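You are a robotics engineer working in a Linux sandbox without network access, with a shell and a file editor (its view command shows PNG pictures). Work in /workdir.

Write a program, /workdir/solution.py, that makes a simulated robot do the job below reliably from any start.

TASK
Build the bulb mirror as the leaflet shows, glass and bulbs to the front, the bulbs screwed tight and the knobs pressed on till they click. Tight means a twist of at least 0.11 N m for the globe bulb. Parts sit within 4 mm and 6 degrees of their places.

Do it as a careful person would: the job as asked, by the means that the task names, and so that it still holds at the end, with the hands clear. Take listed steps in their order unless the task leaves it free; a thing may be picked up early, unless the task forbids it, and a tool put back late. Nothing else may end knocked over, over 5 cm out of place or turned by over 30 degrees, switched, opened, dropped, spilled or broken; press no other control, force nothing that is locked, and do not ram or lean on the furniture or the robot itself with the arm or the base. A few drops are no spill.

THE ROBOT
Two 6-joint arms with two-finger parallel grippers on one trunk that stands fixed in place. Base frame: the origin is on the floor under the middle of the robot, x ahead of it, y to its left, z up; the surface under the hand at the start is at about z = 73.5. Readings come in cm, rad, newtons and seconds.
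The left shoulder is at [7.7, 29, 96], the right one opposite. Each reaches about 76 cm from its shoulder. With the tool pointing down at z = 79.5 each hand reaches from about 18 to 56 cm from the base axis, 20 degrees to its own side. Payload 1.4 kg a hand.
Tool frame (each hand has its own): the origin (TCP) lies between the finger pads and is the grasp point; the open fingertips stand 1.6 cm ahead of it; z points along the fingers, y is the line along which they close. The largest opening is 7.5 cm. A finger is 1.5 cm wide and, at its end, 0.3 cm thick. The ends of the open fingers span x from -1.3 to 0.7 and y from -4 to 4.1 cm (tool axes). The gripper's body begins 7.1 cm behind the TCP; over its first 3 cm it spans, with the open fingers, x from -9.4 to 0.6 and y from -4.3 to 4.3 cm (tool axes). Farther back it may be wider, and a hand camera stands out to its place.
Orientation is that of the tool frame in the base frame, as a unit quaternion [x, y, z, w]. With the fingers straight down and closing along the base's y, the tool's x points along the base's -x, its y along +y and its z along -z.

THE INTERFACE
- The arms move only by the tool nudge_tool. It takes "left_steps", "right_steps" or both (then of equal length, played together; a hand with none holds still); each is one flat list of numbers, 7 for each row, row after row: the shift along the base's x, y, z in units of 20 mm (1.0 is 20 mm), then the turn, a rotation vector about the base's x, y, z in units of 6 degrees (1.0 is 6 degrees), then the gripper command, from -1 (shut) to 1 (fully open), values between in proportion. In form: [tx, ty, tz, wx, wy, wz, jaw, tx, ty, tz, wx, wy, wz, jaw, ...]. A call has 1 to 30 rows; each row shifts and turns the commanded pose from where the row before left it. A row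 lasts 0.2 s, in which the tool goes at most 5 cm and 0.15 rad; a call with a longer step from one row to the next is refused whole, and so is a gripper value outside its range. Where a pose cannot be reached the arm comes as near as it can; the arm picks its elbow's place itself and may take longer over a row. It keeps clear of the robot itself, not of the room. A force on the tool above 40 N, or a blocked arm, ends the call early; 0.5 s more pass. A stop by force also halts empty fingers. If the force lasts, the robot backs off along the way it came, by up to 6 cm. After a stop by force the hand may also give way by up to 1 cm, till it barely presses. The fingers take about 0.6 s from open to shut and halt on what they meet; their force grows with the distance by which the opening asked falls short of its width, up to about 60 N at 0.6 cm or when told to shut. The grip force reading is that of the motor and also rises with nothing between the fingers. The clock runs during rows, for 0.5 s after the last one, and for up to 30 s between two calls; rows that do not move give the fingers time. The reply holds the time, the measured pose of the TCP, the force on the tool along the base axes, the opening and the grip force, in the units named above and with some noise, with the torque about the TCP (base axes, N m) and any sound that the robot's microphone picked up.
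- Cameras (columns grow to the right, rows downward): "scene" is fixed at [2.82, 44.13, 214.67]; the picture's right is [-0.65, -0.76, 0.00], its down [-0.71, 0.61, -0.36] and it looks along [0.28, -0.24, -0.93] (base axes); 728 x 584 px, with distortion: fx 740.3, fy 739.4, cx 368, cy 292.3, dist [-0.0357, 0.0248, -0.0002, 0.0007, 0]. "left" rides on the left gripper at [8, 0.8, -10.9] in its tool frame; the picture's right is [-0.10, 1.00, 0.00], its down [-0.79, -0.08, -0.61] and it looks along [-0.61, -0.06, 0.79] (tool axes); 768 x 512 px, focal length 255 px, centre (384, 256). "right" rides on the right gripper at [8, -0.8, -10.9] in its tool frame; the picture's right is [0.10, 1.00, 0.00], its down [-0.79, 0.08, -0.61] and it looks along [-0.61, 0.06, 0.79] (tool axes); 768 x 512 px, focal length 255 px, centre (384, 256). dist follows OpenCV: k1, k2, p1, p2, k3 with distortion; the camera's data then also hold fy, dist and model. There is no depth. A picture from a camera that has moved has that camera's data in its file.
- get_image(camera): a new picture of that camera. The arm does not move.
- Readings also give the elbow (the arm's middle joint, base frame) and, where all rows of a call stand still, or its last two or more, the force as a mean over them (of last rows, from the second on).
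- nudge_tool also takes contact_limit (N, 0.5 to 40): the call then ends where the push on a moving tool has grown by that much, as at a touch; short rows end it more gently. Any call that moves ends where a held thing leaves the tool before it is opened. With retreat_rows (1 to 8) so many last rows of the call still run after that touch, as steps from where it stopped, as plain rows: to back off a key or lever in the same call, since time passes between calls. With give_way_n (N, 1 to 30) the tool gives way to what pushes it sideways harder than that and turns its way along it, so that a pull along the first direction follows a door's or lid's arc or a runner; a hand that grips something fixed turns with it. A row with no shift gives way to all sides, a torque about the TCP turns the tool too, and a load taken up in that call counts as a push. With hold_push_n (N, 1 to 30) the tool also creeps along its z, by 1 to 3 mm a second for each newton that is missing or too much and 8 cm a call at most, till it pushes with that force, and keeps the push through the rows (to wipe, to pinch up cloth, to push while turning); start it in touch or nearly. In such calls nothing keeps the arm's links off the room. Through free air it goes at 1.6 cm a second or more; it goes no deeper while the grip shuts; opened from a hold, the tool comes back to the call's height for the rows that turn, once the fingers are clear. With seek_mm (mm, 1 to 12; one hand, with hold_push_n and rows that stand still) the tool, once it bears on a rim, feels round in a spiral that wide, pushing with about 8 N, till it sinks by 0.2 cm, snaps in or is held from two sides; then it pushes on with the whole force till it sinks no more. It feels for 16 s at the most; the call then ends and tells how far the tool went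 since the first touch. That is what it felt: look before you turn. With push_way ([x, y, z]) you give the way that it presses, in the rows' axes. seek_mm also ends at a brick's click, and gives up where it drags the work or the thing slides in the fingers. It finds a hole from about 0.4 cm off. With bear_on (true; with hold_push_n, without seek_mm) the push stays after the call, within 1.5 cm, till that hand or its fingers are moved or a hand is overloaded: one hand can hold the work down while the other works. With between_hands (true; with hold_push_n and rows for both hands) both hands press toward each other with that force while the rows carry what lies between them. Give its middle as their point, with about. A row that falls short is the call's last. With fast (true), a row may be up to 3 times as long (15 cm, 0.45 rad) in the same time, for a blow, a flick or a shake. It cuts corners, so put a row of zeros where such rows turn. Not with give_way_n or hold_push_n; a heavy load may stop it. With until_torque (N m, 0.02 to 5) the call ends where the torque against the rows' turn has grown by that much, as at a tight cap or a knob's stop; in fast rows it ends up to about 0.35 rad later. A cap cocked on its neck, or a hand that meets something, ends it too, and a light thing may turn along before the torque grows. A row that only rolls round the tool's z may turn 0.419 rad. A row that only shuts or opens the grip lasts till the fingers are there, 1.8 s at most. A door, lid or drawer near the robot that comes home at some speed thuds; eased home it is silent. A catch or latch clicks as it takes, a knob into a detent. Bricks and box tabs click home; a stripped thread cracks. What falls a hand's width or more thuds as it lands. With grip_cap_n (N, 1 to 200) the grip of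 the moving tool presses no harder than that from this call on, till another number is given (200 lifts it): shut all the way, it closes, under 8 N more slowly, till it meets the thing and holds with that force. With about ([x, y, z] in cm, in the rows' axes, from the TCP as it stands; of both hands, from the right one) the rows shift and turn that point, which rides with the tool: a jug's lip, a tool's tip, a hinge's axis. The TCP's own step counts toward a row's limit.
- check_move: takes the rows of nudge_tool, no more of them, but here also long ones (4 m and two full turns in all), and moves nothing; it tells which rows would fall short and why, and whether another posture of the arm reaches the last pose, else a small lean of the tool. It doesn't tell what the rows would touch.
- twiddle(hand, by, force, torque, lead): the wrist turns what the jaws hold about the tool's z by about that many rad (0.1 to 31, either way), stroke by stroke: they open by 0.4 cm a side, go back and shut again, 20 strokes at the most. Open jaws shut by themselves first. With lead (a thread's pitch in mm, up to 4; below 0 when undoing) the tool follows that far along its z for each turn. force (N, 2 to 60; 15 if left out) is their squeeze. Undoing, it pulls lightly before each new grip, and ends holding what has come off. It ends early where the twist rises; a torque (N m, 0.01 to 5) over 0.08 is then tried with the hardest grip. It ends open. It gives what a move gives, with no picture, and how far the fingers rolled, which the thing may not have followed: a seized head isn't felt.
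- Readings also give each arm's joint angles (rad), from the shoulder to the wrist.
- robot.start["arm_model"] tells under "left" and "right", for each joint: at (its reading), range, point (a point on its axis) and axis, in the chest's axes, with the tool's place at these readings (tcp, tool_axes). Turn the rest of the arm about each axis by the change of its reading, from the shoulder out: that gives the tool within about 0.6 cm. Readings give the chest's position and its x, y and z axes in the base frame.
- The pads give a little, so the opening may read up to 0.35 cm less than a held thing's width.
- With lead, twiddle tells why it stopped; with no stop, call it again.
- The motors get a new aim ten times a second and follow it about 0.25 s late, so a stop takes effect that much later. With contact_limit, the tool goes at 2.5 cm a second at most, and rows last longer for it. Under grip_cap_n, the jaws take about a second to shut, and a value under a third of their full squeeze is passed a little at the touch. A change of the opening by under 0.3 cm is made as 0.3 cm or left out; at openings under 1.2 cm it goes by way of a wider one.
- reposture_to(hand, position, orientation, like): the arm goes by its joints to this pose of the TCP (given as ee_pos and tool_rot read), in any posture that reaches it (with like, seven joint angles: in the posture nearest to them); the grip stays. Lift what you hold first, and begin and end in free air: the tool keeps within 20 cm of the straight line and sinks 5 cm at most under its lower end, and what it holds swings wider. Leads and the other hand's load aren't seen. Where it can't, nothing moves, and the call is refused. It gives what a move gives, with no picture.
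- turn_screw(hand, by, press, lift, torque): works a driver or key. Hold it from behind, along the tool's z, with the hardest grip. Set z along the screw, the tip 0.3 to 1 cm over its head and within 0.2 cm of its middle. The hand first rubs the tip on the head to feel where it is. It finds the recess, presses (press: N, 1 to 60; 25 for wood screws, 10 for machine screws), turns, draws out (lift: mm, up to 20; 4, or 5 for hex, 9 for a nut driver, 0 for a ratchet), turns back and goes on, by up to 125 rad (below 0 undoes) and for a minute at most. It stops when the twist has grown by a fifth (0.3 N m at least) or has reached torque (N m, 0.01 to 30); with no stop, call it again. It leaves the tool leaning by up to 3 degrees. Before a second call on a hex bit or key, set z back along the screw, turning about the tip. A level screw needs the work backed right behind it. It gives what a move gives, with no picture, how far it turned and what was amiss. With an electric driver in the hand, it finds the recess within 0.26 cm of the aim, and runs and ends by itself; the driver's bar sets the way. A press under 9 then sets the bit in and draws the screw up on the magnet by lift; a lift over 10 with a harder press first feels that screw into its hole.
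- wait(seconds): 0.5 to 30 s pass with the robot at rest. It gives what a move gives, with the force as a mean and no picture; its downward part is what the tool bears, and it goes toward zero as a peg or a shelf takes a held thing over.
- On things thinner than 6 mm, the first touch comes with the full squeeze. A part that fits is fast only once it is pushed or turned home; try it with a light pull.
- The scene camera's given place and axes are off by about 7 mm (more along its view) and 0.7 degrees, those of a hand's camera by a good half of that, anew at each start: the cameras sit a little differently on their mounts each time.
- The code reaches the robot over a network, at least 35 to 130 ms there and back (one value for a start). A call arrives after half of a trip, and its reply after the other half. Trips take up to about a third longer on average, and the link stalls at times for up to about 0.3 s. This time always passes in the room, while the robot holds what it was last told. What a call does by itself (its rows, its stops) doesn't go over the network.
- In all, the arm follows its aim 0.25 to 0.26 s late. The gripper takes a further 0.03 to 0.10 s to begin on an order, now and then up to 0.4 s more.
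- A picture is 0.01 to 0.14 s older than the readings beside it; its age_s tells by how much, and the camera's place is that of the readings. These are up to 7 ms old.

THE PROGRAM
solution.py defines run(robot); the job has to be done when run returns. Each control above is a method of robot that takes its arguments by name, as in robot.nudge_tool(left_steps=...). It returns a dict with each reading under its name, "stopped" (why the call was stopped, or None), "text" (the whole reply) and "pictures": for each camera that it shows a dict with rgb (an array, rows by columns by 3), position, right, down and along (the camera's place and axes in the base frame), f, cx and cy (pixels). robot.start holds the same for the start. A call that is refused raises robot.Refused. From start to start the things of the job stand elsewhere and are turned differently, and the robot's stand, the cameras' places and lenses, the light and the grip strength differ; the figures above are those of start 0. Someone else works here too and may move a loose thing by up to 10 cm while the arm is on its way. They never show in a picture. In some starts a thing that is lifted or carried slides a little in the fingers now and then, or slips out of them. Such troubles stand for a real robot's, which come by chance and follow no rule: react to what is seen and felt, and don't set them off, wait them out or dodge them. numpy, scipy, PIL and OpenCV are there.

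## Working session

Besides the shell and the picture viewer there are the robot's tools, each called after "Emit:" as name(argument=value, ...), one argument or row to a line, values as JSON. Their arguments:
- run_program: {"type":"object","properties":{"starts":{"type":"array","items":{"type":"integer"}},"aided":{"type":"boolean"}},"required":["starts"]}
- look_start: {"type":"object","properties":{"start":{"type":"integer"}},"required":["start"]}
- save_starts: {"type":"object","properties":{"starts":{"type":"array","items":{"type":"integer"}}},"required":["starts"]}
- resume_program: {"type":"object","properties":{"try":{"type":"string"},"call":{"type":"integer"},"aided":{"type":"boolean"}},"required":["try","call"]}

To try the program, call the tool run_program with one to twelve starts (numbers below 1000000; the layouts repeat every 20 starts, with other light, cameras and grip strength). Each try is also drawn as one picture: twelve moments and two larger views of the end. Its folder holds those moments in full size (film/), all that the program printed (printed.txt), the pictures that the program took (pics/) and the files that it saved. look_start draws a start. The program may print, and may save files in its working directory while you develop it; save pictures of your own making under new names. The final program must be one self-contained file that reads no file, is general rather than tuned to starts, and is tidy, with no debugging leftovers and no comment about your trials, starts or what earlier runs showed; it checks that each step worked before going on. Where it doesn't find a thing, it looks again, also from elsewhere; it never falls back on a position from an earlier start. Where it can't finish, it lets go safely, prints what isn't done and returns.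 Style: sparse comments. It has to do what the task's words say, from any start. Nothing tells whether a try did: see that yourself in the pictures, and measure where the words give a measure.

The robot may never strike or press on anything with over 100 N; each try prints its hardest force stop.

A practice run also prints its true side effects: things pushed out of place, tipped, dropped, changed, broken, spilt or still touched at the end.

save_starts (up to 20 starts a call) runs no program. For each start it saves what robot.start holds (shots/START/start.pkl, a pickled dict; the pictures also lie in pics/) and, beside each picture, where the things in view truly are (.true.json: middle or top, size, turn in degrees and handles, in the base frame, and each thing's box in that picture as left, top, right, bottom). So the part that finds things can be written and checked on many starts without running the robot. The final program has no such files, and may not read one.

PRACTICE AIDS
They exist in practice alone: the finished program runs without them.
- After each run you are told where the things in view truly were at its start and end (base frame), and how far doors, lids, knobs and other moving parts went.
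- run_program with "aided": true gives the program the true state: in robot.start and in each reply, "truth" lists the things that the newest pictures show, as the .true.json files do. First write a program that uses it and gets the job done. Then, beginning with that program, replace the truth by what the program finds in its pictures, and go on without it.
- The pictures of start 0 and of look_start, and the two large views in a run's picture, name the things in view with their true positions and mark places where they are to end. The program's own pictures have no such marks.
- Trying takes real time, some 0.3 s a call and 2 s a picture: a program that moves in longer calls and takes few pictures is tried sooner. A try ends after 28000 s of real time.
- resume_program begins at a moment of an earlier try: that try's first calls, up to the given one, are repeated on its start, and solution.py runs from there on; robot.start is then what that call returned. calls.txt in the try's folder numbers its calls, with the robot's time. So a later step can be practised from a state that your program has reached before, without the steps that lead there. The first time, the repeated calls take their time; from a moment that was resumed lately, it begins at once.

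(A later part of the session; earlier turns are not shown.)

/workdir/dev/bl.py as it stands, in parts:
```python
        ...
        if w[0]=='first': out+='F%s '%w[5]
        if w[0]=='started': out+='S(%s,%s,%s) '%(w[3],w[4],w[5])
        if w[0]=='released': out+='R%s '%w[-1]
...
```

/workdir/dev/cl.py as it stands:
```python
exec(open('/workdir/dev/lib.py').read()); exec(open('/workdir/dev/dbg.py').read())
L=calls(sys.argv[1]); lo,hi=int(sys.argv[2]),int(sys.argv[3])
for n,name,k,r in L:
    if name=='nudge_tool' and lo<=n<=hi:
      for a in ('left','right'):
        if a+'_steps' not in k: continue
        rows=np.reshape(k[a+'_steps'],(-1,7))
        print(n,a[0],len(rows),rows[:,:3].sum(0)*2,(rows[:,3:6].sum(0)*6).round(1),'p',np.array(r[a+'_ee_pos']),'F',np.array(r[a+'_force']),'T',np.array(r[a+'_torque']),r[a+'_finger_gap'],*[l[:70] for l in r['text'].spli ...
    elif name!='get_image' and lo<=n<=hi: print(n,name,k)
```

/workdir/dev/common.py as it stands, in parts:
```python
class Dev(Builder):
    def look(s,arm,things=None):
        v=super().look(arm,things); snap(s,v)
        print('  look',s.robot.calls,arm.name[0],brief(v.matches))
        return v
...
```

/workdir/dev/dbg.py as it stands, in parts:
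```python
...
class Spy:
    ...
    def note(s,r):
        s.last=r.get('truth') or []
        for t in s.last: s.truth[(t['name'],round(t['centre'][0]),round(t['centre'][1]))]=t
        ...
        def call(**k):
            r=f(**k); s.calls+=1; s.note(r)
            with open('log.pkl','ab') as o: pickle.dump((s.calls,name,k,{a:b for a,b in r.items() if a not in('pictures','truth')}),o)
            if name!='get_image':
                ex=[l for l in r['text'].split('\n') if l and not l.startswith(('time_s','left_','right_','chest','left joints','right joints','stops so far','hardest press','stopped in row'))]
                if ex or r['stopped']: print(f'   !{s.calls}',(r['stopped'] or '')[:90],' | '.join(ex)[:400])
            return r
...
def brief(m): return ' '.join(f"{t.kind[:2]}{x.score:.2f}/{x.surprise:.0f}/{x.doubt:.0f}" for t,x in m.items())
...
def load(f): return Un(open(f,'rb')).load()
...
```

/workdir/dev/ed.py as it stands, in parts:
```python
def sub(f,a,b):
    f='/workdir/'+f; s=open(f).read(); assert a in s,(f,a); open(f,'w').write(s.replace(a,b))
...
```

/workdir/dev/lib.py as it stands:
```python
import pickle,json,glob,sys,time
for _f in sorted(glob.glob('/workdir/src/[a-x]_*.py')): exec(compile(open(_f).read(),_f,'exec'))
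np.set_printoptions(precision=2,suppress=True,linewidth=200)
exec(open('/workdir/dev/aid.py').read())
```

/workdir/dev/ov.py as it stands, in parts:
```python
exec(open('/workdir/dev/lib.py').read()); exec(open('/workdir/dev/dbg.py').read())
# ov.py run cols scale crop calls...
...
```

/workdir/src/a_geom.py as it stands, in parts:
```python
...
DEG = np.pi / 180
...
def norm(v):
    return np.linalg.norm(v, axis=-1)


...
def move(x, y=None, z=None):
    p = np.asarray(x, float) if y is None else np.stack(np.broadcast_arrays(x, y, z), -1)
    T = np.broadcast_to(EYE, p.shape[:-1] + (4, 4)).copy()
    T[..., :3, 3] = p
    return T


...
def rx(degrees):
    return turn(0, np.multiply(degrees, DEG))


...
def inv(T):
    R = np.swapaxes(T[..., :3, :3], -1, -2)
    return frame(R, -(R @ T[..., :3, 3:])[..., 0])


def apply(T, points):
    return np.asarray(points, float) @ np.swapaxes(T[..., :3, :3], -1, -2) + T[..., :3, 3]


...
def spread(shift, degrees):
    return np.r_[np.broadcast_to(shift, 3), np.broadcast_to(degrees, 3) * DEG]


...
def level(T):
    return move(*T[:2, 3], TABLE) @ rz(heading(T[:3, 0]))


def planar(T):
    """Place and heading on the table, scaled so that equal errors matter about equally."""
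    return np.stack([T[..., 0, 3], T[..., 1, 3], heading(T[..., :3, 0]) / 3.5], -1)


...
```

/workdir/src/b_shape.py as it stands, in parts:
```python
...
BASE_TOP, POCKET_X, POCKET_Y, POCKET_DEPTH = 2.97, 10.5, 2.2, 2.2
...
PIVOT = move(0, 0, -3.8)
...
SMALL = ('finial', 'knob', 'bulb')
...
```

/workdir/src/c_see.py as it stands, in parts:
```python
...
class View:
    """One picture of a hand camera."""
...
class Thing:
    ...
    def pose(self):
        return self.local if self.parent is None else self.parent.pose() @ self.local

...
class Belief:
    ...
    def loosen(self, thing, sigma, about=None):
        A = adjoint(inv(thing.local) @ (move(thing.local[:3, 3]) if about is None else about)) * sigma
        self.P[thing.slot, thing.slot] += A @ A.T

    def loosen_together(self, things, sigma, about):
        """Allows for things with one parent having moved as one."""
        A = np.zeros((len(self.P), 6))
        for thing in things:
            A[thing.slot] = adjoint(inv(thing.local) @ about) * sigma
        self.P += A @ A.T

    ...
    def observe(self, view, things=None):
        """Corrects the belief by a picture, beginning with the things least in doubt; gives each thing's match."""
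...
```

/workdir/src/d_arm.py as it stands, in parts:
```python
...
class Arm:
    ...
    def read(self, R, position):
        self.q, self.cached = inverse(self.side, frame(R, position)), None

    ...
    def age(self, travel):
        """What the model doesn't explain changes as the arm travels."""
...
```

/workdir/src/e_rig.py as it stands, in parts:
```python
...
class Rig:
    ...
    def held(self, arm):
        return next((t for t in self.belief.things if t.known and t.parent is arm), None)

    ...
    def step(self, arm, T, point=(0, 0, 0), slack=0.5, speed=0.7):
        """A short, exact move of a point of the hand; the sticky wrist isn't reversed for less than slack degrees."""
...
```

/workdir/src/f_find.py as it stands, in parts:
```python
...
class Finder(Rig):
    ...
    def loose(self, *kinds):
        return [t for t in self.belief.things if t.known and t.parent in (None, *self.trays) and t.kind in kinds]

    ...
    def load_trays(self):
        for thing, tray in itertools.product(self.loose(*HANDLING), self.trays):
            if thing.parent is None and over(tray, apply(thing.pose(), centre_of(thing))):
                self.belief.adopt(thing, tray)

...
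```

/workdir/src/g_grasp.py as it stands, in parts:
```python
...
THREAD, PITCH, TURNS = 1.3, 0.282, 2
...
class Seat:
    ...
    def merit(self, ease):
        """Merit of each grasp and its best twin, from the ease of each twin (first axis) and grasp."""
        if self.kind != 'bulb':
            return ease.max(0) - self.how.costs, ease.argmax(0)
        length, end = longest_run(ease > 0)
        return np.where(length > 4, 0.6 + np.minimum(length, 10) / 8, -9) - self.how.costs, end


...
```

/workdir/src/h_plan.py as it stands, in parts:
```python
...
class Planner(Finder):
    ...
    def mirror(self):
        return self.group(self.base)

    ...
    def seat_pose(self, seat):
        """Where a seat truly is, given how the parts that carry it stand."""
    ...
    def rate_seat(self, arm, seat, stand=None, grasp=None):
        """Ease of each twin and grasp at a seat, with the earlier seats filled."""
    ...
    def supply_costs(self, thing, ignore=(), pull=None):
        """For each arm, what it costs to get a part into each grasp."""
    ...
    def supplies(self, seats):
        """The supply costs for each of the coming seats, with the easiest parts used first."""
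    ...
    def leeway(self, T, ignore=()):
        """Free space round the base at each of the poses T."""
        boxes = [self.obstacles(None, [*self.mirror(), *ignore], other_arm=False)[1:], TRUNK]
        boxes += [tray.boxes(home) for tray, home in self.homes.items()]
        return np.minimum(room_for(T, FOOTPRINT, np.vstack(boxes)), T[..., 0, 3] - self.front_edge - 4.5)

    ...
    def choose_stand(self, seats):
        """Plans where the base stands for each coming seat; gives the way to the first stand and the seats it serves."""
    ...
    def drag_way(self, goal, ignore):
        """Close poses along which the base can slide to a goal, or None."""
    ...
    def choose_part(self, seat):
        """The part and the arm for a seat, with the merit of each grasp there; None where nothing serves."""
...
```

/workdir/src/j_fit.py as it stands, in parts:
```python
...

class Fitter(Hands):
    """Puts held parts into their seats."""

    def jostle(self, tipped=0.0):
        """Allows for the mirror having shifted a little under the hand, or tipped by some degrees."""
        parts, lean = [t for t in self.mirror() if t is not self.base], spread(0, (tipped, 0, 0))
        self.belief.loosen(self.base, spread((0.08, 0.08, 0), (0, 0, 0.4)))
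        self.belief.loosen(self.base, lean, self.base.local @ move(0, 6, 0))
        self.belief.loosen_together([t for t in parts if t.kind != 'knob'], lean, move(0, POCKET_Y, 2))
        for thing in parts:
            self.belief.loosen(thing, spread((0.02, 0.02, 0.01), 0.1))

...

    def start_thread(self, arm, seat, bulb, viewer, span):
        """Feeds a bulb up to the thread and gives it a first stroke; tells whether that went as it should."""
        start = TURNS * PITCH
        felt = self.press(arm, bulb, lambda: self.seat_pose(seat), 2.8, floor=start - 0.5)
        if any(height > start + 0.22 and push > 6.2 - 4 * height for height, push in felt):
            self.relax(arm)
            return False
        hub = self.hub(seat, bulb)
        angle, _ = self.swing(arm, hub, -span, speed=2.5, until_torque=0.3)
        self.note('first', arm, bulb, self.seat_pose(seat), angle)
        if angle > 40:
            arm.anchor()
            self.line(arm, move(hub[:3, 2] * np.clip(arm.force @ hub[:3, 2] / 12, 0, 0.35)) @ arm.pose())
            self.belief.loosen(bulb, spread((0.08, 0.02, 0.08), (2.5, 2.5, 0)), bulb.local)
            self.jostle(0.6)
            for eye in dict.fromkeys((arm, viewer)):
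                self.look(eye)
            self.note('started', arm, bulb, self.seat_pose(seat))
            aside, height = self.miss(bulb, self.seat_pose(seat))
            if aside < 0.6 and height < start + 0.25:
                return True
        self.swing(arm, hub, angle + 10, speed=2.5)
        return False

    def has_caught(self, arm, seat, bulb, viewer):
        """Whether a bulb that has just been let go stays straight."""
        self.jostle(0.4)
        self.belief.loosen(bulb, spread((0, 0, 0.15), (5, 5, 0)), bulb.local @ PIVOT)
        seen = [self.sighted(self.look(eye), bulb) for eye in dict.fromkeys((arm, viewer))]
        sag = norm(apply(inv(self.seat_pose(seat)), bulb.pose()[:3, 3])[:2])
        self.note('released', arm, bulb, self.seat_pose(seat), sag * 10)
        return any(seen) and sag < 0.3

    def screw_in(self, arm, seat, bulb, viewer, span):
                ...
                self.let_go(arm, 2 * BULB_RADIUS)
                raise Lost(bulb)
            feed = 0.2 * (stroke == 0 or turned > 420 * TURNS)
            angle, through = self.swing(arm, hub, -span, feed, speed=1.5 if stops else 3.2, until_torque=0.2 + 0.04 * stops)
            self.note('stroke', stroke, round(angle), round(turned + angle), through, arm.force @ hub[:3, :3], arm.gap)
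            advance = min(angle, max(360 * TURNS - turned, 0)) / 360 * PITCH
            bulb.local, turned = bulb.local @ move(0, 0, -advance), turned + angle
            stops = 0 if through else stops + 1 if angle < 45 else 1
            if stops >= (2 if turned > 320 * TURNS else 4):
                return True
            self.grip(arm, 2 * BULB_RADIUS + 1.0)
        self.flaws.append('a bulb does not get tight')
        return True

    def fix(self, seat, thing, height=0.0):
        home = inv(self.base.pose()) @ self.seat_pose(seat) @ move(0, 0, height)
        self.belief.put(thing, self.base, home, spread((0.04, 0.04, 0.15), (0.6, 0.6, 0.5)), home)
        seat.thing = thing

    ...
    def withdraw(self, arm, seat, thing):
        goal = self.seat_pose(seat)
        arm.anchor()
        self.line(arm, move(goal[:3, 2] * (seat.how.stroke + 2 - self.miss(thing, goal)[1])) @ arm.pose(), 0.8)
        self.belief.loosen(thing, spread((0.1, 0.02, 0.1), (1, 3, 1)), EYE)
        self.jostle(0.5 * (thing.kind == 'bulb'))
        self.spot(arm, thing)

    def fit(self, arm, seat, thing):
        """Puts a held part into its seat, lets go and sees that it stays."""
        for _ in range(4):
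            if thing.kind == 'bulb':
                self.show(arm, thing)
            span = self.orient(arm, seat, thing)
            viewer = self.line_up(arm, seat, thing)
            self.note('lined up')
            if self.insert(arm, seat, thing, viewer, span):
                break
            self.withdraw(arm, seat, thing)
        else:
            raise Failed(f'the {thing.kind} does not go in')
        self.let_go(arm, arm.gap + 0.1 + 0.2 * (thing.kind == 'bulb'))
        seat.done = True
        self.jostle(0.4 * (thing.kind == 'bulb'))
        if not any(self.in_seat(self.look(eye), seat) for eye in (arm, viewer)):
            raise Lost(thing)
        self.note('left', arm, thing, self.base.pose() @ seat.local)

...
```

```bash
cd /workdir; cat > dev/t.py <<'E'
exec(open('/workdir/dev/ed.py').read())
sub('j_fit','''        """Allows for the mirror having shifted a little under the hand, or tipped by some degrees."""
        parts, lean = [t for t in self.mirror() if t is not self.base], spread(0, (tipped, 0, 0))
        self.belief.loosen(self.base, spread((0.08, 0.08, 0), (0, 0, 0.4)))
        self.belief.loosen(self.base, lean, self.base.local @ move(0, 6, 0))
''','''        """Allows for the mirror having shifted a little under the hand, and for its frame rocking by some degrees."""
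        parts, lean = [t for t in self.mirror() if t is not self.base], spread(0, (tipped, 0, 0))
        self.belief.loosen(self.base, spread((0.08, 0.08, 0), (0, 0, 0.4)))
        self.belief.loosen(self.base, lean / 4, self.base.local @ move(0, 6, 0))
''')
sub('j_fit',"if any(height > start + 0.22 and push > 6.2 - 4 * height for height, push in felt):","if felt[-1][0] > start + 0.22 or sum(height > start + 0.22 and push > 2.2 for height, push in felt) > 1:")
sub('j_fit',"self.jostle(0.6)","self.jostle(ROCKING)")
sub('j_fit',"        self.jostle(0.4)\n","        self.jostle(ROCKING)\n")
sub('j_fit',"self.jostle(0.5 * (thing.kind == 'bulb'))","self.jostle(ROCKING * (thing.kind == 'bulb'))")
sub('j_fit',"self.jostle(0.4 * (thing.kind == 'bulb'))","self.jostle(ROCKING * (thing.kind == 'bulb'))")
sub('j_fit',"class Fitter(Hands):","ROCKING = 1.3\n\n\nclass Fitter(Hands):")
E
python dev/t.py; cat dev/ed.py; cat > dev/t2.py <<'E'
exec(open('/workdir/dev/lib.py').read()); exec(open('/workdir/dev/dbg.py').read()); exec(open('/workdir/dev/common.py').read())
def setarms(s,run,call):
    b,a,tr=load(f'runs/{run}/p{call:04d}.pkl'); arm=s.belief.arms[b.arms.index(a)]
    for x,y in zip(s.belief.arms,b.arms):
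        x.age(abs(x.q-y.q).max()); x.q,x.gap,x.way,x.cached=y.q,y.gap,y.way,None
    return View(arm,cv2.imread(f'runs/{run}/p{call:04d}.jpg')[:,:,::-1].copy())
def lean(s): return [round(float(np.degrees(t.local[1,2])),1) for t in s.mirror() if t.kind in('post','rail','finial')]
for run,c,pics in (('026_start34',859,(868,869,871,872)),('026_start40',761,None),('026_start34',749,None),('026_start34',774,None),('026_start40',856,None)):
  if pics is None:
    import glob; pics=[n for n in sorted(int(f[-8:-4]) for f in glob.glob(f'runs/{run}/p*.pkl')) if n>c][:4]
  for R in (0.6,1.3,1.8):
    s,n=load(f'runs/{run}/c{c:04d}.pkl'); seat=next(x for x in s.seats if not x.done and x.kind=='bulb'); arm=next(a for a in s.belief.arms if s.held(a)); bulb=s.held(arm)
    print('==',run,c,R,lean(s))
    for k,p in enumerate(pics):
        v=setarms(s,run,p)
        if k==0: s.belief.loosen(bulb, spread((0.08, 0.02, 0.08), (2.5, 2.5, 0)), bulb.local); s.jostle(R)
        if k==2:
            s.fix(seat,bulb,0.45); s.jostle(R); s.belief.loosen(bulb, spread((0, 0, 0.15), (5, 5, 0)), bulb.local @ PIVOT)
        m=s.belief.observe(v); 
        if k%2: print(p,brief(m)[:120],lean(s),apply(inv(s.seat_pose(seat)), bulb.pose()[:3, 3]))
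E
python dev/t2.py
```

```text
def sub(f,a,b):
    f='/workdir/'+f; s=open(f).read(); assert a in s,(f,a); open(f,'w').write(s.replace(a,b))
def span(f,a,b,new):
    f='/workdir/'+f; s=open(f).read(); i=s.index(a); j=s.index(b,i+1) if b else len(s); open(f,'w').write(s[:i]+new+s[j:])
== 026_start34 859 0.6 [0.2, 0.4, 0.6, -0.2, -0.1]
869 ra0.55/2/1 po0.56/1/1 po0.77/1/1 fi0.77/0/1 fr0.87/1/1 fi0.55/1/1 bu0.50/2/1 [1.5, 1.9, 2.1, 1.2, 1.3] [ 0.03 -0.12  0.36]
872 ra0.61/2/1 po0.73/0/1 po0.41/1/1 fi0.75/0/1 fi0.71/1/1 fr0.93/0/1 bu0.57/1/1 [-2.3, -1.8, -1.7, -2.7, -2.5] [0.05 0.03 0.4 ]
== 026_start34 859 1.3 [0.2, 0.4, 0.6, -0.2, -0.1]
869 ra0.54/2/1 po0.56/1/1 po0.77/1/1 fi0.77/0/1 fr0.88/1/1 fi0.55/1/1 bu0.49/2/1 [1.5, 2.0, 2.2, 1.2, 1.4] [ 0.03 -0.12  0.36]
872 ra0.61/1/1 po0.55/2/1 po0.45/1/1 fi0.74/0/1 fi0.70/0/1 fr0.83/1/1 bu0.56/2/1 [-2.5, -2.1, -2.0, -2.9, -2.7] [0.06 0.04 0.35]
== 026_start34 859 1.8 [0.2, 0.4, 0.6, -0.2, -0.1]
869 ra0.54/2/1 po0.56/1/1 po0.77/1/1 fi0.77/0/1 fr0.88/1/1 fi0.55/1/1 bu0.49/2/1 [1.5, 2.0, 2.2, 1.2, 1.4] [ 0.03 -0.12  0.36]
872 ra0.61/1/1 po0.55/2/1 po0.44/1/1 fi0.74/0/1 fi0.70/0/1 fr0.82/1/1 bu0.56/2/1 [-2.6, -2.1, -2.0, -2.9, -2.7] [0.05 0.03 0.36]
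== 026_start40 761 0.6 [0.3, 0.5, 0.4, 0.2, 0.1]
772 ra0.49/1/1 fr0.87/0/0 po0.85/1/1 fi0.72/1/1 bu0.74/1/1 bu0.75/1/3 pa0.22/0/1 [2.1, 2.4, 2.4, 2.2, 1.9] [ 0.04 -0.12  0.41]
775 ra0.68/4/1 fr0.83/1/0 po0.84/1/1 fi0.80/0/1 bu0.59/0/1 bu0.87/1/2 pa0.11/0/1 [-1.6, -1.3, -1.3, -1.5, -1.9] [-0.02  0.01  0.49]
== 026_start40 761 1.3 [0.3, 0.5, 0.4, 0.2, 0.1]
772 ra0.49/1/1 fr0.87/0/0 po0.85/1/1 fi0.71/1/1 bu0.73/2/1 bu0.74/1/3 pa0.22/0/1 [2.4, 2.6, 2.7, 2.5, 2.1] [ 0.04 -0.13  0.42]
775 ra0.72/2/1 fr0.86/0/0 po0.85/1/1 fi0.79/0/1 bu0.60/0/1 bu0.86/1/2 pa0.15/0/1 [-1.8, -1.5, -1.6, -1.8, -2.2] [-0.02  0.02  0.47]
== 026_start40 761 1.8 [0.3, 0.5, 0.4, 0.2, 0.1]
772 ra0.50/2/1 fr0.87/0/0 po0.87/1/1 fi0.66/1/1 bu0.73/2/1 bu0.78/1/3 pa0.21/0/1 [2.7, 2.9, 3.0, 2.8, 2.4] [ 0.02 -0.15  0.5 ]
775 ra0.71/2/1 fr0.86/0/0 po0.85/1/1 fi0.79/1/1 bu0.59/0/1 bu0.87/1/2 pa0.15/0/1 [-1.8, -1.5, -1.7, -1.8, -2.2] [-0.    0.01  0.47]
== 026_start34 749 0.6 [0.3, 0.4, 0.6, 0.0, -0.1]
761 ra0.56/2/1 bu0.71/0/1 bu0.76/2/3 bu0.42/1/0 kn0.89/0/0 kn0.84/1/0 ba0.77/2/0 po0.55/0/0 bu0.83/0/0 po0.56/0/0 fr0.85/2/1 [0.4, 0.6, 0.7, 0.2, -0.0] [-20.21  11.23   8.66]
765 ra0.57/0/0 ba0.73/1/0 bu0.60/0/0 po0.57/0/0 po0.55/0/0 fr0.94/0/0 kn0.94/0/0 kn0.85/1/0 bu0.75/0/0 bu0.60/1/0 pa0.38/0/0 [0.0, 0.2, 0.3, -0.2, -0.4] [-0.01  0.06  0.33]
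== 026_start34 749 1.3 [0.3, 0.4, 0.6, 0.0, -0.1]
761 ra0.56/2/1 bu0.71/0/1 bu0.76/2/3 bu0.42/1/0 kn0.90/0/0 kn0.83/1/0 ba0.77/2/0 po0.54/0/0 bu0.83/0/0 po0.56/0/0 fr0.85/2/1 [0.5, 0.6, 0.8, 0.2, 0.1] [-20.21  11.23   8.64]
765 ra0.57/0/0 ba0.73/1/0 bu0.61/0/0 po0.57/0/0 po0.55/0/0 fr0.94/0/0 kn0.94/0/0 kn0.86/0/0 bu0.75/0/0 bu0.60/1/0 bu0.78/0/0 [-0.2, 0.0, 0.1, -0.3, -0.5] [-0.08  0.17  0.32]
== 026_start34 749 1.8 [0.3, 0.4, 0.6, 0.0, -0.1]
761 ra0.56/2/1 bu0.70/1/1 bu0.76/2/3 bu0.42/1/0 kn0.90/0/0 kn0.83/1/0 ba0.77/2/0 po0.55/0/0 bu0.83/0/0 po0.56/0/0 fr0.83/2/1 [0.6, 0.7, 0.9, 0.3, 0.2] [-20.22  11.26   8.62]
765 ra0.57/0/0 ba0.73/1/0 bu0.60/0/0 po0.57/0/0 po0.55/0/0 fr0.94/0/0 kn0.94/0/0 kn0.86/0/0 bu0.75/0/0 bu0.60/1/0 bu0.78/0/0 [-0.2, -0.0, 0.1, -0.4, -0.5] [-0.01  0.06  0.32]
== 026_start34 774 0.6 [0.3, 0.6, 0.6, 0.1, -0.0]
782 ra0.55/1/1 ba0.81/3/1 po0.57/1/1 fi0.69/1/1 fr0.90/0/0 po0.75/0/0 kn0.89/1/0 kn0.96/1/0 bu0.66/1/2 pa0.30/0/1 bu0.62/1/0 [0.0, 0.3, 0.4, -0.2, -0.3] [ 0.02 -0.01  0.45]
785 ra0.52/2/1 ba0.79/3/1 po0.48/2/1 po0.71/2/0 fi0.63/2/1 kn0.92/1/0 kn0.95/0/0 fr0.87/0/0 bu0.58/1/0 pa0.28/0/1 bu0.76/0/0 [-0.0, 0.2, 0.4, -0.2, -0.3] [-0.03 -0.03  0.46]
== 026_start34 774 1.3 [0.3, 0.6, 0.6, 0.1, -0.0]
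782 ra0.55/1/1 ba0.80/3/1 po0.57/1/1 fi0.69/1/1 fr0.90/0/0 po0.74/0/0 kn0.90/1/0 kn0.96/1/0 bu0.66/1/2 pa0.30/0/1 bu0.62/1/0 [0.0, 0.2, 0.4, -0.2, -0.3] [ 0.02 -0.01  0.45]
785 ra0.52/2/1 ba0.80/3/1 po0.48/2/1 po0.71/2/0 fi0.65/2/1 kn0.92/1/0 kn0.95/0/0 fr0.87/1/0 bu0.58/1/0 pa0.28/0/1 bu0.76/0/0 [-0.0, 0.2, 0.4, -0.3, -0.4] [-0.03 -0.02  0.46]
== 026_start34 774 1.8 [0.3, 0.6, 0.6, 0.1, -0.0]
782 ra0.55/1/1 ba0.80/3/1 po0.57/1/1 fi0.69/1/1 fr0.90/0/0 po0.75/0/0 kn0.89/1/0 kn0.96/1/0 bu0.66/1/2 pa0.30/0/1 bu0.62/1/0 [-0.0, 0.2, 0.3, -0.3, -0.3] [ 0.02 -0.01  0.45]
785 ra0.52/2/1 ba0.79/3/1 po0.48/2/1 po0.72/2/0 fi0.64/2/1 kn0.92/1/0 kn0.95/0/0 fr0.87/0/0 bu0.58/1/0 pa0.28/0/1 bu0.76/0/0 [-0.0, 0.2, 0.4, -0.2, -0.3] [-0.03 -0.02  0.47]
== 026_start40 856 0.6 [0.1, -0.0, 0.3, -0.1, -0.4]
866 ra0.69/2/1 bu0.46/1/0 ba0.71/1/0 po0.56/2/0 fi0.75/1/0 fi0.68/0/2 fr0.84/1/1 kn0.94/0/1 bu0.62/1/0 bu0.69/1/0 pa0.23/0/1 [2.1, 2.1, 2.2, 1.9, 1.7] [-0.01 -0.03  0.41]
869 ra0.78/2/1 ba0.63/1/0 po0.83/0/1 bu0.47/1/0 fi0.81/1/1 fr0.84/1/1 kn0.89/2/1 bu0.72/1/0 bu0.77/0/0 pa0.17/0/1 [-1.0, -1.0, -0.9, -1.2, -1.4] [0.01 0.03 0.44]
== 026_start40 856 1.3 [0.1, -0.0, 0.3, -0.1, -0.4]
866 ra0.66/2/1 bu0.46/1/0 po0.52/2/0 ba0.73/1/0 fi0.73/2/0 fi0.67/1/2 fr0.82/1/1 kn0.92/1/1 bu0.58/1/0 bu0.68/1/0 pa0.22/0/1 [2.5, 2.5, 2.7, 2.4, 2.1] [-0.01 -0.04  0.43]
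869 ra0.79/1/1 ba0.58/1/0 po0.83/0/0 bu0.48/1/0 fi0.82/1/1 fr0.83/1/1 kn0.91/1/1 bu0.72/0/0 bu0.77/0/0 pa0.17/0/1 [-1.1, -1.1, -1.0, -1.3, -1.6] [0.01 0.02 0.44]
== 026_start40 856 1.8 [0.1, -0.0, 0.3, -0.1, -0.4]
866 ra0.66/2/1 bu0.46/1/0 po0.52/2/0 ba0.72/1/0 fi0.73/2/0 fi0.67/1/2 fr0.81/1/1 bu0.57/1/0 kn0.92/1/1 bu0.68/1/0 pa0.21/0/1 [2.6, 2.6, 2.8, 2.5, 2.2] [-0.01 -0.04  0.42]
869 ra0.79/1/1 ba0.56/1/0 po0.84/0/0 bu0.47/1/0 fi0.82/1/1 fr0.84/1/1 kn0.91/1/1 bu0.72/1/0 bu0.77/0/0 pa0.18/0/1 [-1.0, -1.1, -1.0, -1.3, -1.5] [0.01 0.02 0.44]Traceback (most recent call last):
  File "/workdir/dev/t.py", line 2, in <module>
    sub('j_fit','''        """Allows for the mirror having shifted a little under the hand, or tipped by some degrees."""
    ~~~^^^^^^^^^^^^^^^^^^^^^^^^^^^^^^^^^^^^^^^^^^^^^^^^^^^^^^^^^^^^^^^^^^^^^^^^^^^^^^^^^^^^^^^^^^^^^^^^^^^^^^^^^^^^^^^^^^
            parts, lean = [t for t in self.mirror() if t is not self.base], spread(0, (tipped, 0, 0))
            ^^^^^^^^^^^^^^^^^^^^^^^^^^^^^^^^^^^^^^^^^^^^^^^^^^^^^^^^^^^^^^^^^^^^^^^^^^^^^^^^^^^^^^^^^
    ...<5 lines>...
            self.belief.loosen(self.base, lean / 4, self.base.local @ move(0, 6, 0))
            ^^^^^^^^^^^^^^^^^^^^^^^^^^^^^^^^^^^^^^^^^^^^^^^^^^^^^^^^^^^^^^^^^^^^^^^^
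    ''')
    ^^^^
  File "<string>", line 2, in sub
FileNotFoundError: [Errno 2] No such file or directory: '/workdir/j_fit'
```

```bash
cd /workdir; sed -i "s#^def sub(f,a,b):#def path(f): return '/workdir/'+(f if '/' in f else 'src/'+f+'.py')\ndef sub(f,a,b):#; s#f='/workdir/'+f; s=#f=path(f); s=#" dev/ed.py; python dev/t.py; cat > dev/t2.py <<'E'
exec(open('/workdir/dev/lib.py').read()); exec(open('/workdir/dev/dbg.py').read()); exec(open('/workdir/dev/common.py').read())
import glob
def lean(b): return [round(float(np.degrees(t.local[1,2])),1) for t in b.things if t.kind in('post','rail')]
for run,c in (('026_start40',690),('026_start34',850),('026_start32',780)):
  print(run); out=''
  for p in [n for n in sorted(int(f[-8:-4]) for f in glob.glob(f'runs/{run}/p*.pkl')) if n>c]:
    b,a,tr=load(f'runs/{run}/p{p:04d}.pkl'); b.P=np.diag(b.P); 
    base=next(t for t in b.things if t.kind=='base'); parts=[t for t in b.things if t.parent is base and t.kind!='knob']
    b.P*=0.3; b.loosen_together(parts,spread(0,(1.5,0,0)),move(0,POCKET_Y,2))
    v=View(a,cv2.imread(f'runs/{run}/p{p:04d}.jpg')[:,:,::-1].copy()); m=b.observe(v)
    if sum(m[t].good for t in m if t.kind in('post','rail'))>1 and base in m: out+=f'{p}{a.name[0]}:{np.mean(lean(b)):.1f} '
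  print(out)
E
python dev/t2.py; grep "checkpoint\|SEAT" runs/026_start40/printed.txt | tail -12 | tr '\n' ';';  grep "checkpoint\|SEAT" runs/026_start32/printed.txt | tail -10 | tr '\n' ';'
```

```text
026_start40
691l:0.4 699r:1.4 700l:1.5 702r:1.5 703l:1.6 705r:1.5 711r:1.2 733r:0.5 754r:0.4 757l:0.3 759r:0.4 760l:0.3 771r:2.6 774r:-1.7 781r:0.3 784l:0.3 786l:0.2 788l:0.2 791r:0.2 794l:0.1 796r:0.2 797l:0.1 807r:-1.7 810l:-0.1 812l:-0.1 814l:0.1 824r:0.4 827l:0.3 829r:0.5 830l:0.4 838r:0.3 849r:0.4 852l:0.0 854r:0.3 855l:0.2 865r:2.5 866l:2.0 868r:-0.6 869l:-1.0 871r:-1.5 877r:-1.3 899r:-1.8 913l:-2.0 915l:-2.1 917l:-2.2 920r:-2.0 
026_start34
851r:0.3 856r:0.4 868r:2.2 871r:-1.9 878r:0.4 888r:0.3 891l:0.3 893r:0.2 894l:0.3 906r:-0.4 910l:-0.2 912l:-0.2 914l:-0.1 917r:0.3 920l:0.0 922r:0.2 923l:0.1 
026_start32
796r:0.5 801r:0.3 810r:2.3 813r:1.7 816r:1.6 822r:1.4 854r:0.5 876r:0.5 879l:0.5 881r:0.4 882l:0.4 893r:1.3 894l:1.3 896r:-1.4 897l:-1.6 899r:-1.8 905r:0.4 932r:0.0 947l:0.5 949l:0.1 951l:0.1 954r:0.1 957l:0.1 959r:0.2 960l:0.1 970r:-0.2 973l:-0.2 975l:-0.1 
checkpoint fetched 667 t 1241.2;checkpoint lined up 692 t 1309.0;checkpoint done 733 t 1397.8;SEAT 12 bulb right;checkpoint fetched 744 t 1423.0;checkpoint lined up 761 t 1461.2;checkpoint lined up 799 t 1531.2;checkpoint lined up 831 t 1597.4;checkpoint lined up 856 t 1649.5;checkpoint done 899 t 1741.1;SEAT 13 bulb right;checkpoint fetched 910 t 1762.9;checkpoint fetched 786 t 1425.2;checkpoint lined up 803 t 1468.6;checkpoint done 854 t 1568.7;SEAT 12 bulb right;checkpoint fetched 865 t 1587.7;checkpoint lined up 884 t 1632.8;checkpoint done 932 t 1735.8;SEAT 13 bulb right;checkpoint fetched 943 t 1755.9;checkpoint lined up 962 t 1801.4;
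```

```bash
cd /workdir; cat > dev/t.py <<'E'
exec(open('/workdir/dev/ed.py').read())
sub('j_fit','''    def start_thread(self''','''    def set_back(self, seat):
        """How far the play of the posts in the base has let a socket go back."""
        return np.mean([post.thing.local[1, 2] for post in self.seats[:2]]) * (seat.local[2, 3] - 1.5)

    def look_again(self, arm, viewer):
        self.jostle(ROCKING)
        for eye in dict.fromkeys((arm, viewer)):
            self.look(eye)

    def plumb(self, arm, seat):
        """Stands the frame upright by the bulb in the hand."""
        if abs(shift := self.set_back(seat)) > 0.2:
            self.step(arm, move(-self.base.pose()[:3, 1] * shift) @ arm.pose())
            self.note('plumb', round(shift, 2))
            undo = move(0, POCKET_Y, 1.5) @ rx(shift / (seat.local[2, 3] - 1.5) / DEG) @ move(0, -POCKET_Y, -1.5)
            for thing in self.mirror():
                if thing.kind not in ('base', 'knob'):
                    thing.local = undo @ thing.local

    def start_thread(self''')
sub('j_fit',"floor=start - 0.5)","floor=start - 0.5 + min(self.set_back(seat), 0))")
sub('j_fit','''            self.jostle(ROCKING)
            for eye in dict.fromkeys((arm, viewer)):
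                self.look(eye)
            self.note('started\'''','''            self.look_again(arm, viewer)
            self.note('started\'''')
sub('j_fit','''height < start + 0.25:
                return True''','''height < start + 0.25:
                self.plumb(arm, seat)
                return True''')
sub('j_fit','''            if stops >= (2 if turned > 320 * TURNS else 4):
                return True''','''            if stops >= (2 if turned > 320 * TURNS else 4):
                self.look_again(arm, viewer)
                self.plumb(arm, seat)
                return True''')
sub('j_fit',"self.note('left', arm, thing, self.base.pose() @ seat.local)","self.note('left', arm, thing, self.base.pose() @ seat.local, 10 * self.set_back(seat) if thing.kind == 'bulb' else 0)")
E
python dev/t.py; grep -n "def rx" -A8 src/a_geom.py | head -30; grep -n "POCKET_Y" src/*.py | head -4; grep -v "^  look\|^haul\|^press\|^near\|^seen" runs/026_start41/printed.txt | cut -c1-200 | head -40; grep "^haul" runs/026_start41/printed.txt | cut -c1-150
```

```text
65:def rx(degrees):
66-    return turn(0, np.multiply(degrees, DEG))
67-
68-
69-def ry(degrees):
70-    return turn(1, np.multiply(degrees, DEG))
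71-
72-
73-def rz(degrees):
src/b_shape.py:95:BASE_TOP, POCKET_X, POCKET_Y, POCKET_DEPTH = 2.97, 10.5, 2.2, 2.2
src/b_shape.py:119:        s.outline(move(sign * POCKET_X, POCKET_Y, BASE_TOP - 0.14), 1.82, 1.52)
src/g_grasp.py:113:    posts = [Seat('post', move(x, POCKET_Y, foot)) for x in (POCKET_X, -POCKET_X)]
src/g_grasp.py:114:    rail = Seat('rail', move(0, POCKET_Y, foot + POST_TOP + 1.8), posts)
  found base [34.42 12.41 73.5 ] 27.0
  found frame tray [35.12 45.49 73.5 ] -87.0
  found bulb tray [ 34.43 -19.55  73.49] -90.0
  found rail [37.46 53.34 75.49] -0.0
  found post [26.52 45.41 75.45] -90.0
  found post [23.7  36.56 75.46] -82.0
  found finial [38.44 29.1  73.5 ] -0.0
  found finial [21.26 46.08 73.91] 0.0
  found knob [ 20.57 -22.79  73.92] -0.0
  found knob [ 20.87 -14.79  73.93] 0.0
checkpoint surveyed 36 t 73.9
STAND [36.39  7.2 ] -60.00000000000001 3
grasp finial 43 [0.06 0.02 0.11] [-0.11 -0.15 -0.1 ]
drag left 64 64
STAND [36.39  7.2 ] -60.00000000000001 3
TROUBLE 85 NoPlan('no hand can fit the post') fill < <lambda>
STAND [36.39  7.2 ] -60.00000000000001 3
STAND [36.39  7.2 ] -60.00000000000001 3
TROUBLE 86 NoPlan('no hand can fit the post') fill < <lambda>
STAND [36.39  7.2 ] -60.00000000000001 3
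STAND [36.39  7.2 ] -60.00000000000001 3
TROUBLE 86 NoPlan('no hand can fit the post') fill < <lambda>
STAND [36.39  7.2 ] -60.00000000000001 3
STAND [36.39  7.2 ] -60.00000000000001 3
TROUBLE 86 NoPlan('no hand can fit the post') fill < <lambda>
STAND [36.39  7.2 ] -60.00000000000001 3
STAND [36.39  7.2 ] -60.00000000000001 3
TROUBLE 86 NoPlan('no hand can fit the post') fill < <lambda>
STAND [36.39  7.2 ] -60.00000000000001 3
STAND [36.39  7.2 ] -60.00000000000001 3
TROUBLE 86 NoPlan('no hand can fit the post') fill < <lambda>
STAND [36.39  7.2 ] -60.00000000000001 3
STAND [36.39  7.2 ] -60.00000000000001 3
TROUBLE 86 NoPlan('no hand can fit the post') fill < <lambda>
DONE ['post', 'post', 'pane', 'rail', 'finial', 'finial', 'knob', 'knob', 'bulb', 'bulb', 'bulb', 'bulb', 'bulb', 'bulb'] [] 209.0 248
haul [ 3.3  -5.38 -0.01 -0.    0.   -3.04] [-2.7  0.1  0.2] [0.05 0.05 0.66] 2.24
haul [ 2.48 -4.99  0.   -0.   -0.   -2.88] [-2.9 -0.3  0.2] [-0.11  0.14  1.01] 2.32
haul [ 1.82 -5.63  0.   -0.   -0.   -2.59] [ 4.  -0.1  5.9] [-0.36  0.27  1.29] 2.43
haul [ 1.58 -6.35  0.   -0.   -0.   -2.34] [2.5 0.5 2.4] [-0.28  0.12  1.21] 2.55
haul [ 1.28 -6.3   0.   -0.   -0.   -2.06] [ 4.2 -1.   3.1] [-0.26  0.12  1.09] 2.58
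haul [ 1.36 -5.89  0.   -0.   -0.   -1.82] [ 1.8 -3.5 -0.2] [-0.16 -0.04  1.07] 2.6
haul [ 1.81 -5.76  0.   -0.   -0.   -1.58] [ 4.9 -3.1  2.5] [-0.28  0.55  1.23] 2.7
haul [ 1.92 -6.1   0.    0.    0.   -1.35] [ 2.5 -3.5  2. ] [-0.32  0.66  1.16] 2.77
haul [ 2.22 -6.26  0.    0.    0.   -1.09] [ 3.9 -4.8  6.9] [-0.29  0.74  1.45] 2.89
haul [ 2.   -6.43  0.    0.    0.   -0.87] [ 3.  -6.5  6.8] [0.12 0.83 1.35] 3.02
haul [ 1.94 -6.27  0.    0.    0.   -0.59] [ 1.6 -4.   9.6] [0.28 0.74 1.44] 3.02
haul [ 1.86 -5.96  0.    0.    0.   -0.38] [ 0.3 -0.7  7.4] [-0.04  0.24  1.27] 2.79
haul [ 1.63 -4.68  0.    0.    0.   -0.2 ] [0.6 6.1 6.5] [-0.25 -0.04  1.  ] 2.53
haul [-0.04 -2.21  0.    0.    0.    0.01] [-0.2 10.5  4.6] [-0.36 -0.1   0.55] 2.36
haul [-0.57  0.14  0.    0.    0.    0.05] [-0.5  8.5  1.1] [-0.25 -0.3   0.39] 2.3
haul [-0.32  0.21  0.    0.    0.    0.02] [0.6 9.6 6.5] [-0.36 -0.01  0.17] 2.3
```

```bash
cd /workdir; cat >> dev/dbg.py <<'E'
def rig_at(run,call):
    """The rig of the last checkpoint with the belief of the last picture up to a call."""
    import glob; run=glob.glob(f'/workdir/runs/{run}*')[0]
    last=lambda k: max(n for n in (int(f[-8:-4]) for f in glob.glob(f'{run}/{k}[0-9]*.pkl')) if n<=call)
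    s,n=load(f'{run}/c{last("c"):04d}.pkl'); b,a,tr=load(f'{run}/p{last("p"):04d}.pkl')
    old=s.belief.things+s.belief.arms; m=dict(zip(b.things+b.arms,old))
    for new,t in m.items():
        for k,v in new.__dict__.items():
            if k!='belief': t.__dict__[k]=m.get(v,v) if k=='parent' else v
    class R: calls=call
    s.robot=R; return s
E
cat > dev/t2.py <<'E'
exec(open('/workdir/dev/lib.py').read()); exec(open('/workdir/dev/dbg.py').read()); exec(open('/workdir/dev/common.py').read())
s=rig_at('026_start41',86); s.load_trays()
print(planar(s.base.pose()),[t.pose()[:3,3] for t in s.loose('finial')])
way,served=s.choose_stand(s.seats); print(len(way),planar(way[-1]),norm(planar(inv(s.base.pose()) @ way[-1])))
r=s.drag_way(way[-1],[]); print(r is None or len(r), s.leeway(way), s.leeway(way,s.loose(*SMALL)))
print(s.choose_part(s.seats[0]))
E
python dev/t2.py; grep -n "def planar" -A6 src/*.py; python dev/cl.py 026_start41 76 86 | cut -c1-170
```

```text
[ 36.25   7.5  -42.66] [array([45.92, 29.32, 73.5 ]), array([21.23, 45.97, 73.9 ])]
2 [ 36.39   7.2  -42.86] 0.38152282246883873
2 [1.11 0.93] [1.11 0.93]
None
src/a_geom.py:123:def planar(T):
src/a_geom.py-124-    """Place and heading on the table, scaled so that equal errors matter about equally."""
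src/a_geom.py-125-    return np.stack([T[..., 0, 3], T[..., 1, 3], heading(T[..., :3, 0]) / 3.5], -1)
src/a_geom.py-126-
src/a_geom.py-127-
src/a_geom.py-128-def wrap(degrees, period=360):
src/a_geom.py-129-    return (degrees + period / 2) % period - period / 2
76 l 8 [-2.23 -1.07 -0.07] [  1.4   0.  -12.6] p [32.98  0.02 77.31] F [ 1.6 -4.   9.6] T [0.28 0.74 1.44] 3.02 
77 l 8 [-1.07 -3.    0.39] [  0.1  -0.6 -11.3] p [31.21 -0.96 77.44] F [ 0.3 -0.7  7.4] T [-0.04  0.24  1.27] 2.79 
78 l 9 [-0.29 -4.    0.37] [ -0.5  -1.3 -11.6] p [30.8  -2.65 77.66] F [0.6 6.1 6.5] T [-0.25 -0.04  1.  ] 2.53 
79 l 6 [-0.35 -1.88 -0.15] [0.8 0.9 1.3] p [30.78 -4.72 77.63] F [-0.2 10.5  4.6] T [-0.36 -0.1   0.55] 2.36 
80 l 4 [-0.1  -0.2  -0.02] [-0.1  0.2  2.9] p [30.81 -5.01 77.65] F [-0.5  8.5  1.1] T [-0.25 -0.3   0.39] 2.3 
81 l 3 [-0.04 -0.14 -0.23] [-0.7 -0.3  1. ] p [30.76 -5.04 77.61] F [0.6 9.6 6.5] T [-0.36 -0.01  0.17] 2.3 
82 l 8 [-0.33  3.18  1.36] [ 4.9 -8.4  2.5] p [30.24 -4.65 78.02] F [ 3.6 -1.5 -5.7] T [-0.11  0.06  0.29] 2.24 
83 l 1 [0. 0. 0.] [0. 0. 0.] p [30.18 -4.79 78.24] F [ 1.2 -1.2 -1. ] T [ 0.02  0.04 -0.01] 3.46 
84 l 7 [-0.67 -0.05  4.  ] [ 0.6  0.5 -0. ] p [29.66 -4.88 82.28] F [ 1.  -1.  -0.7] T [-0.03 -0.03 -0.02] 3.46 
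86 l 6 [0.09 0.08 3.02] [ 0.1 -0.  -0.4] p [29.68 -4.84 85.28] F [ 0.4  0.  -0.3] T [-0.03  0.02  0.02] 3.46 
```

```bash
cd /workdir; cat src/g_grasp.py | sed -n 60,209p; cat >> dev/t2.py <<'E'
seat=s.seats[0]
sup=s.supplies(s.seats)[0]
for T in (way[-1],s.base.pose(),level(s.base.pose())):
  for arm in s.belief.arms:
    m=seat.merit(s.rate_seat(arm,seat,T))[0]; print(arm.name,m.max(),(m-sup[arm]).max(),sup[arm].min(),[(m-s.supply_costs(t)[arm]).max() for t in s.loose('post')])
print(s.base.pose())
E
python dev/t2.py
```

```text
def stack(*poses):
    return np.stack(np.broadcast_arrays(*poses), -3)


def longest_run(ok):
    """Along the first axis, the length of the longest cyclic run of True and the index where it ends."""
    runs, run = [], np.zeros(ok.shape[1:], int)
    for row in np.concatenate([ok, ok]):
        run = (run + 1) * row
        runs.append(np.minimum(run, len(ok)))
    return np.max(runs, 0), np.argmax(runs, 0) % len(ok)


THREAD, PITCH, TURNS = 1.3, 0.282, 2
HANDLING = handlings()
SPARE = {'post': 2.0, 'rail': 2.0, 'pane': 2.2, 'bulb': 1.6, 'knob': 1.0, 'finial': 1.0}
LIFT = 4


class Seat:
    """A place in the mirror, in the frame of its base; hosts are the seats of the parts that carry it."""

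    def __init__(self, kind, local, hosts=()):
        self.kind, self.local, self.hosts, self.how = kind, local, hosts, HANDLING[kind]
        self.thing, self.done, self.poses, self.free = None, False, None, None

    def boxes(self):
        return Thing(self.kind).boxes(self.local)

    def approach(self, grasps):
        """Tool poses at, before and behind the seat, for each twin and grasp."""
        T = self.local @ self.how.twins[:, None] @ grasps
        heights = np.linspace(0, self.how.stroke + 1.8, 2 + int(self.how.stroke / 3))[1:]
        return stack(T, T @ move(0, 0, -3), *[move(self.local[:3, 2] * h) @ T for h in heights])

    def prepare(self, boxes):
        """Finds which twins and grasps keep the hand clear of the mirror."""
        self.poses = self.approach(self.how.grasps)
        self.free = (room_for(self.poses, hand_spheres(self.how.width + 0.8), boxes).min(-1) > 0.1) & self.how.firm

    def merit(self, ease):
        """Merit of each grasp and its best twin, from the ease of each twin (first axis) and grasp."""
        if self.kind != 'bulb':
            return ease.max(0) - self.how.costs, ease.argmax(0)
        length, end = longest_run(ease > 0)
        return np.where(length > 4, 0.6 + np.minimum(length, 10) / 8, -9) - self.how.costs, end


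def mirror_seats():
    """The leaflet's steps in their order."""
    foot = BASE_TOP - POCKET_DEPTH
    posts = [Seat('post', move(x, POCKET_Y, foot)) for x in (POCKET_X, -POCKET_X)]
    rail = Seat('rail', move(0, POCKET_Y, foot + POST_TOP + 1.8), posts)
    seats = posts + [Seat('pane', move(0, POCKET_Y + GROOVE_Y, BASE_TOP), posts), rail]
    seats += [Seat('finial', post.local @ move(0, 0, POST_TOP + 3.6), [post]) for post in posts]
    seats += [Seat('knob', move(x, SHAFT_Y, BASE_TOP)) for x in (-SHAFT_X, SHAFT_X)]
    sockets = [(post, T) for T in SOCKETS['post'] for post in posts[::-1]] + [(rail, T) for T in SOCKETS['rail']]
    seats += [Seat('bulb', host.local @ T @ move(0, 0, BULB_TIP - THREAD), [host]) for host, T in sockets]
    boxes = [Thing('base').boxes(), fixed_box((-50, -50, -9), (50, 50, 0))]
    for seat in seats:
        seat.prepare(np.vstack(boxes))
        boxes.append(seat.boxes())
    return seats


def wall_handles():
    """Tool poses on the walls of the base's empty pockets, and their costs."""
    x, way, tilt, flip = grid((-1, 1), (0, 1), (-20, -10, 0, 10, 20), (0, 180))
    T = move(np.where(way, 13.4 * x, POCKET_X * x), np.where(way, POCKET_Y, 4.85), BASE_TOP + 0.45) @ rz(90 * way)
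    return T @ ry(180 + tilt) @ rz(flip) @ move(0.45, 0, 0), abs(tilt) / 40


def rim_handles():
    x, tilt, flip = grid((0, -1.5, 1.5, -3, 3, -5, 5, -7.5, 7.5), (-20, 0, 20), (0, 180))
    T = move(x, -15.8, TRAY_FLOOR + 0.35 + fingertip_depth(tilt)) @ ry(180 + tilt) @ rz(flip) @ move(0.3, 0, 0)
    return T, abs(x) / 5 + abs(tilt) / 40


def fingertip_handles():
    """Tool poses whose shut fingertips touch a face that looks along -x, low down, and their costs."""
    pitch, lean, roll = grid((12, 25, 38, 50), (0, -20, 20), np.arange(0, 360, 45))
    pitch, lean, roll = (v[(pitch > 30) | (abs(wrap(roll)) > 50)] for v in (pitch, lean, roll))
    reach = abs(np.cos(roll * DEG) * np.cos(pitch * DEG)) + 0.35 * abs(np.sin(roll * DEG))
    T = move(-reach, 0, 1.1 + 0.6 * fingertip_depth(pitch) - 0.96 * np.cos(pitch * DEG)) @ rx(lean)
    return T @ tool((0, 0, 0), 0, pitch, roll) @ move(0.3, 0, -1.6), pitch / 100 + abs(lean) / 60


def pushes(friction_lever=11.0, stride=0.7):
    """Places on the base's sides, with x pointing inward, and the arcs along which a push there slides it."""
    sides = [(x, -6 * k, 90 * k) for k in (1, -1) for x in np.linspace(-12.8, 12.8, 9)]
    sides += [(-14.5 * k, y, 90 - 90 * k) for k in (1, -1) for y in (-4, 0, 4)]
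    x, y, yaw = np.repeat(sides, 3, 0).T
    force = rz(yaw + np.tile((0, -10, 10), len(sides)))[:, :3, 0]
    spin = (x * force[:, 1] - y * force[:, 0]) / friction_lever ** 2
    share = stride / norm(force + spin[:, None] * np.c_[-y, x, 0 * x])
    half = rz(spin * share / 2 / DEG)
    step = half @ move(force * share[:, None]) @ half
    return move(x, y, 0) @ rz(yaw), np.stack([np.linalg.matrix_power(step, k) for k in range(27)], 1)


PUSH_PLACES, PUSH_ARCS = pushes()
STANDOFF = move(-0.9, 0, 0)


def ease_of(room, free=0.6):
    return np.where((room > 3) & (free > 0.1), np.minimum(free, 0.6) + np.minimum(room, 12) / 10, -9)


def comfort(rig, arm, poses, boxes, gap, load=None, wanted=True):
    """How well the arm does at all of these poses (last axis); below 0 where it can't."""
    q = arm.solve(poses)
    room = np.where(wanted, joint_room(q).min(-1), -9)
    free = np.full(room.shape, -9.0)
    free[room > 3] = rig.clearance(arm, q[room > 3], boxes, gap, load).reshape(-1, q.shape[-2]).min(1)
    return ease_of(room, free)


def rate_picks(rig, arm, thing, pose=None, ignore=()):
    """Ease of each twin and grasp of a part where it lies."""
    how, pose = HANDLING[thing.kind], thing.pose() if pose is None else pose
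    T = pose @ how.twins[:, None] @ how.grasps
    poses = stack(T, T @ move(0, 0, -2), T @ move(0, 0, -4), move(Z * LIFT) @ T)
    boxes = rig.obstacles(arm, [thing, *ignore], other_arm=False)
    if thing.kind != 'pane':
        boxes = np.vstack([boxes, thing.boxes(pose)])
    return comfort(rig, arm, poses, boxes, how.width + SPARE[thing.kind])


def vantages(rig, arm, points, boxes, blinds, near, count=4000):
    """Free joint readings from which the arm's camera sees the points, with the share seen and the eye."""
    rng, middle = rig.belief.rng, points.mean(0)
    q = rng.uniform(LOW, HIGH, (count, 6))
    T = rz(heading(middle - arm.shoulder[:3, 3]) + rng.normal(0, 15, count)) @ ry(rng.uniform(-10, 115, count)) \
        @ turn(2, q[:, 4] - np.pi / 2) @ turn(0, q[:, 5]) @ FLANGE @ arm.mount
    pixel = np.c_[rng.uniform(130, 640, count), rng.uniform(70, 260, count)]
    pixel[:, 1] = np.where(abs(pixel[:, 0] - CENTRE[0]) < 190, 35 + pixel[:, 1] / 2, pixel[:, 1])
    sight = unit(np.c_[(pixel - CENTRE) / FOCAL, np.ones(count)])
    T[:, :3, 3] = middle - (T[:, :3, :3] @ sight[..., None])[..., 0] * rng.uniform(*near, (count, 1))
    q = arm.solve(T @ inv(arm.mount))
    keep = np.flatnonzero((joint_room(q) > 5) & (T[:, 2, 3] > TABLE + 6))[:900]
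    thing = rig.held(arm)
    keep = keep[rig.clearance(arm, q[keep], boxes, load=thing and (thing, thing.local)) > 1.4][:250]
    mask, seen = hand_mask(arm.mount, arm.gap), []
    for camera in T[keep]:
        uv, depth = project(camera, points)
        seen.append(((depth > 0) & (sample(mask, uv) == 0)
                     & ~blocked(camera[:3, 3], points, blinds, np.full(len(blinds), -0.1))).mean())
    return q[keep], np.array(seen), T[keep, :3, 3]
[ 36.25   7.5  -42.66] [array([45.92, 29.32, 73.5 ]), array([21.23, 45.97, 73.9 ])]
2 [ 36.39   7.2  -42.86] 0.38152282246883873
2 [1.11 0.93] [1.11 0.93]
None
left 0.9141610369405162 0.8998779017647863 0.0 [np.float64(0.8998779017647863), np.float64(0.8998779017647863)]
right -9.072 -11.443999999999999 2.3144 [np.float64(-11.443999999999999), np.float64(-11.443999999999999)]
left 1.0077889130849986 -9.072 0.0 [np.float64(-9.072), np.float64(-9.072)]
right -9.072 -11.443999999999999 2.3144 [np.float64(-11.443999999999999), np.float64(-11.443999999999999)]
left 1.0207091396857793 -9.072 0.0 [np.float64(-9.072), np.float64(-9.072)]
right -9.072 -11.443999999999999 2.3144 [np.float64(-11.443999999999999), np.float64(-11.443999999999999)]
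[[-0.86  0.51  0.   36.25]
 [-0.51 -0.86  0.    7.5 ]
 [ 0.    0.    1.   73.53]
 [ 0.    0.    0.    1.  ]]
```

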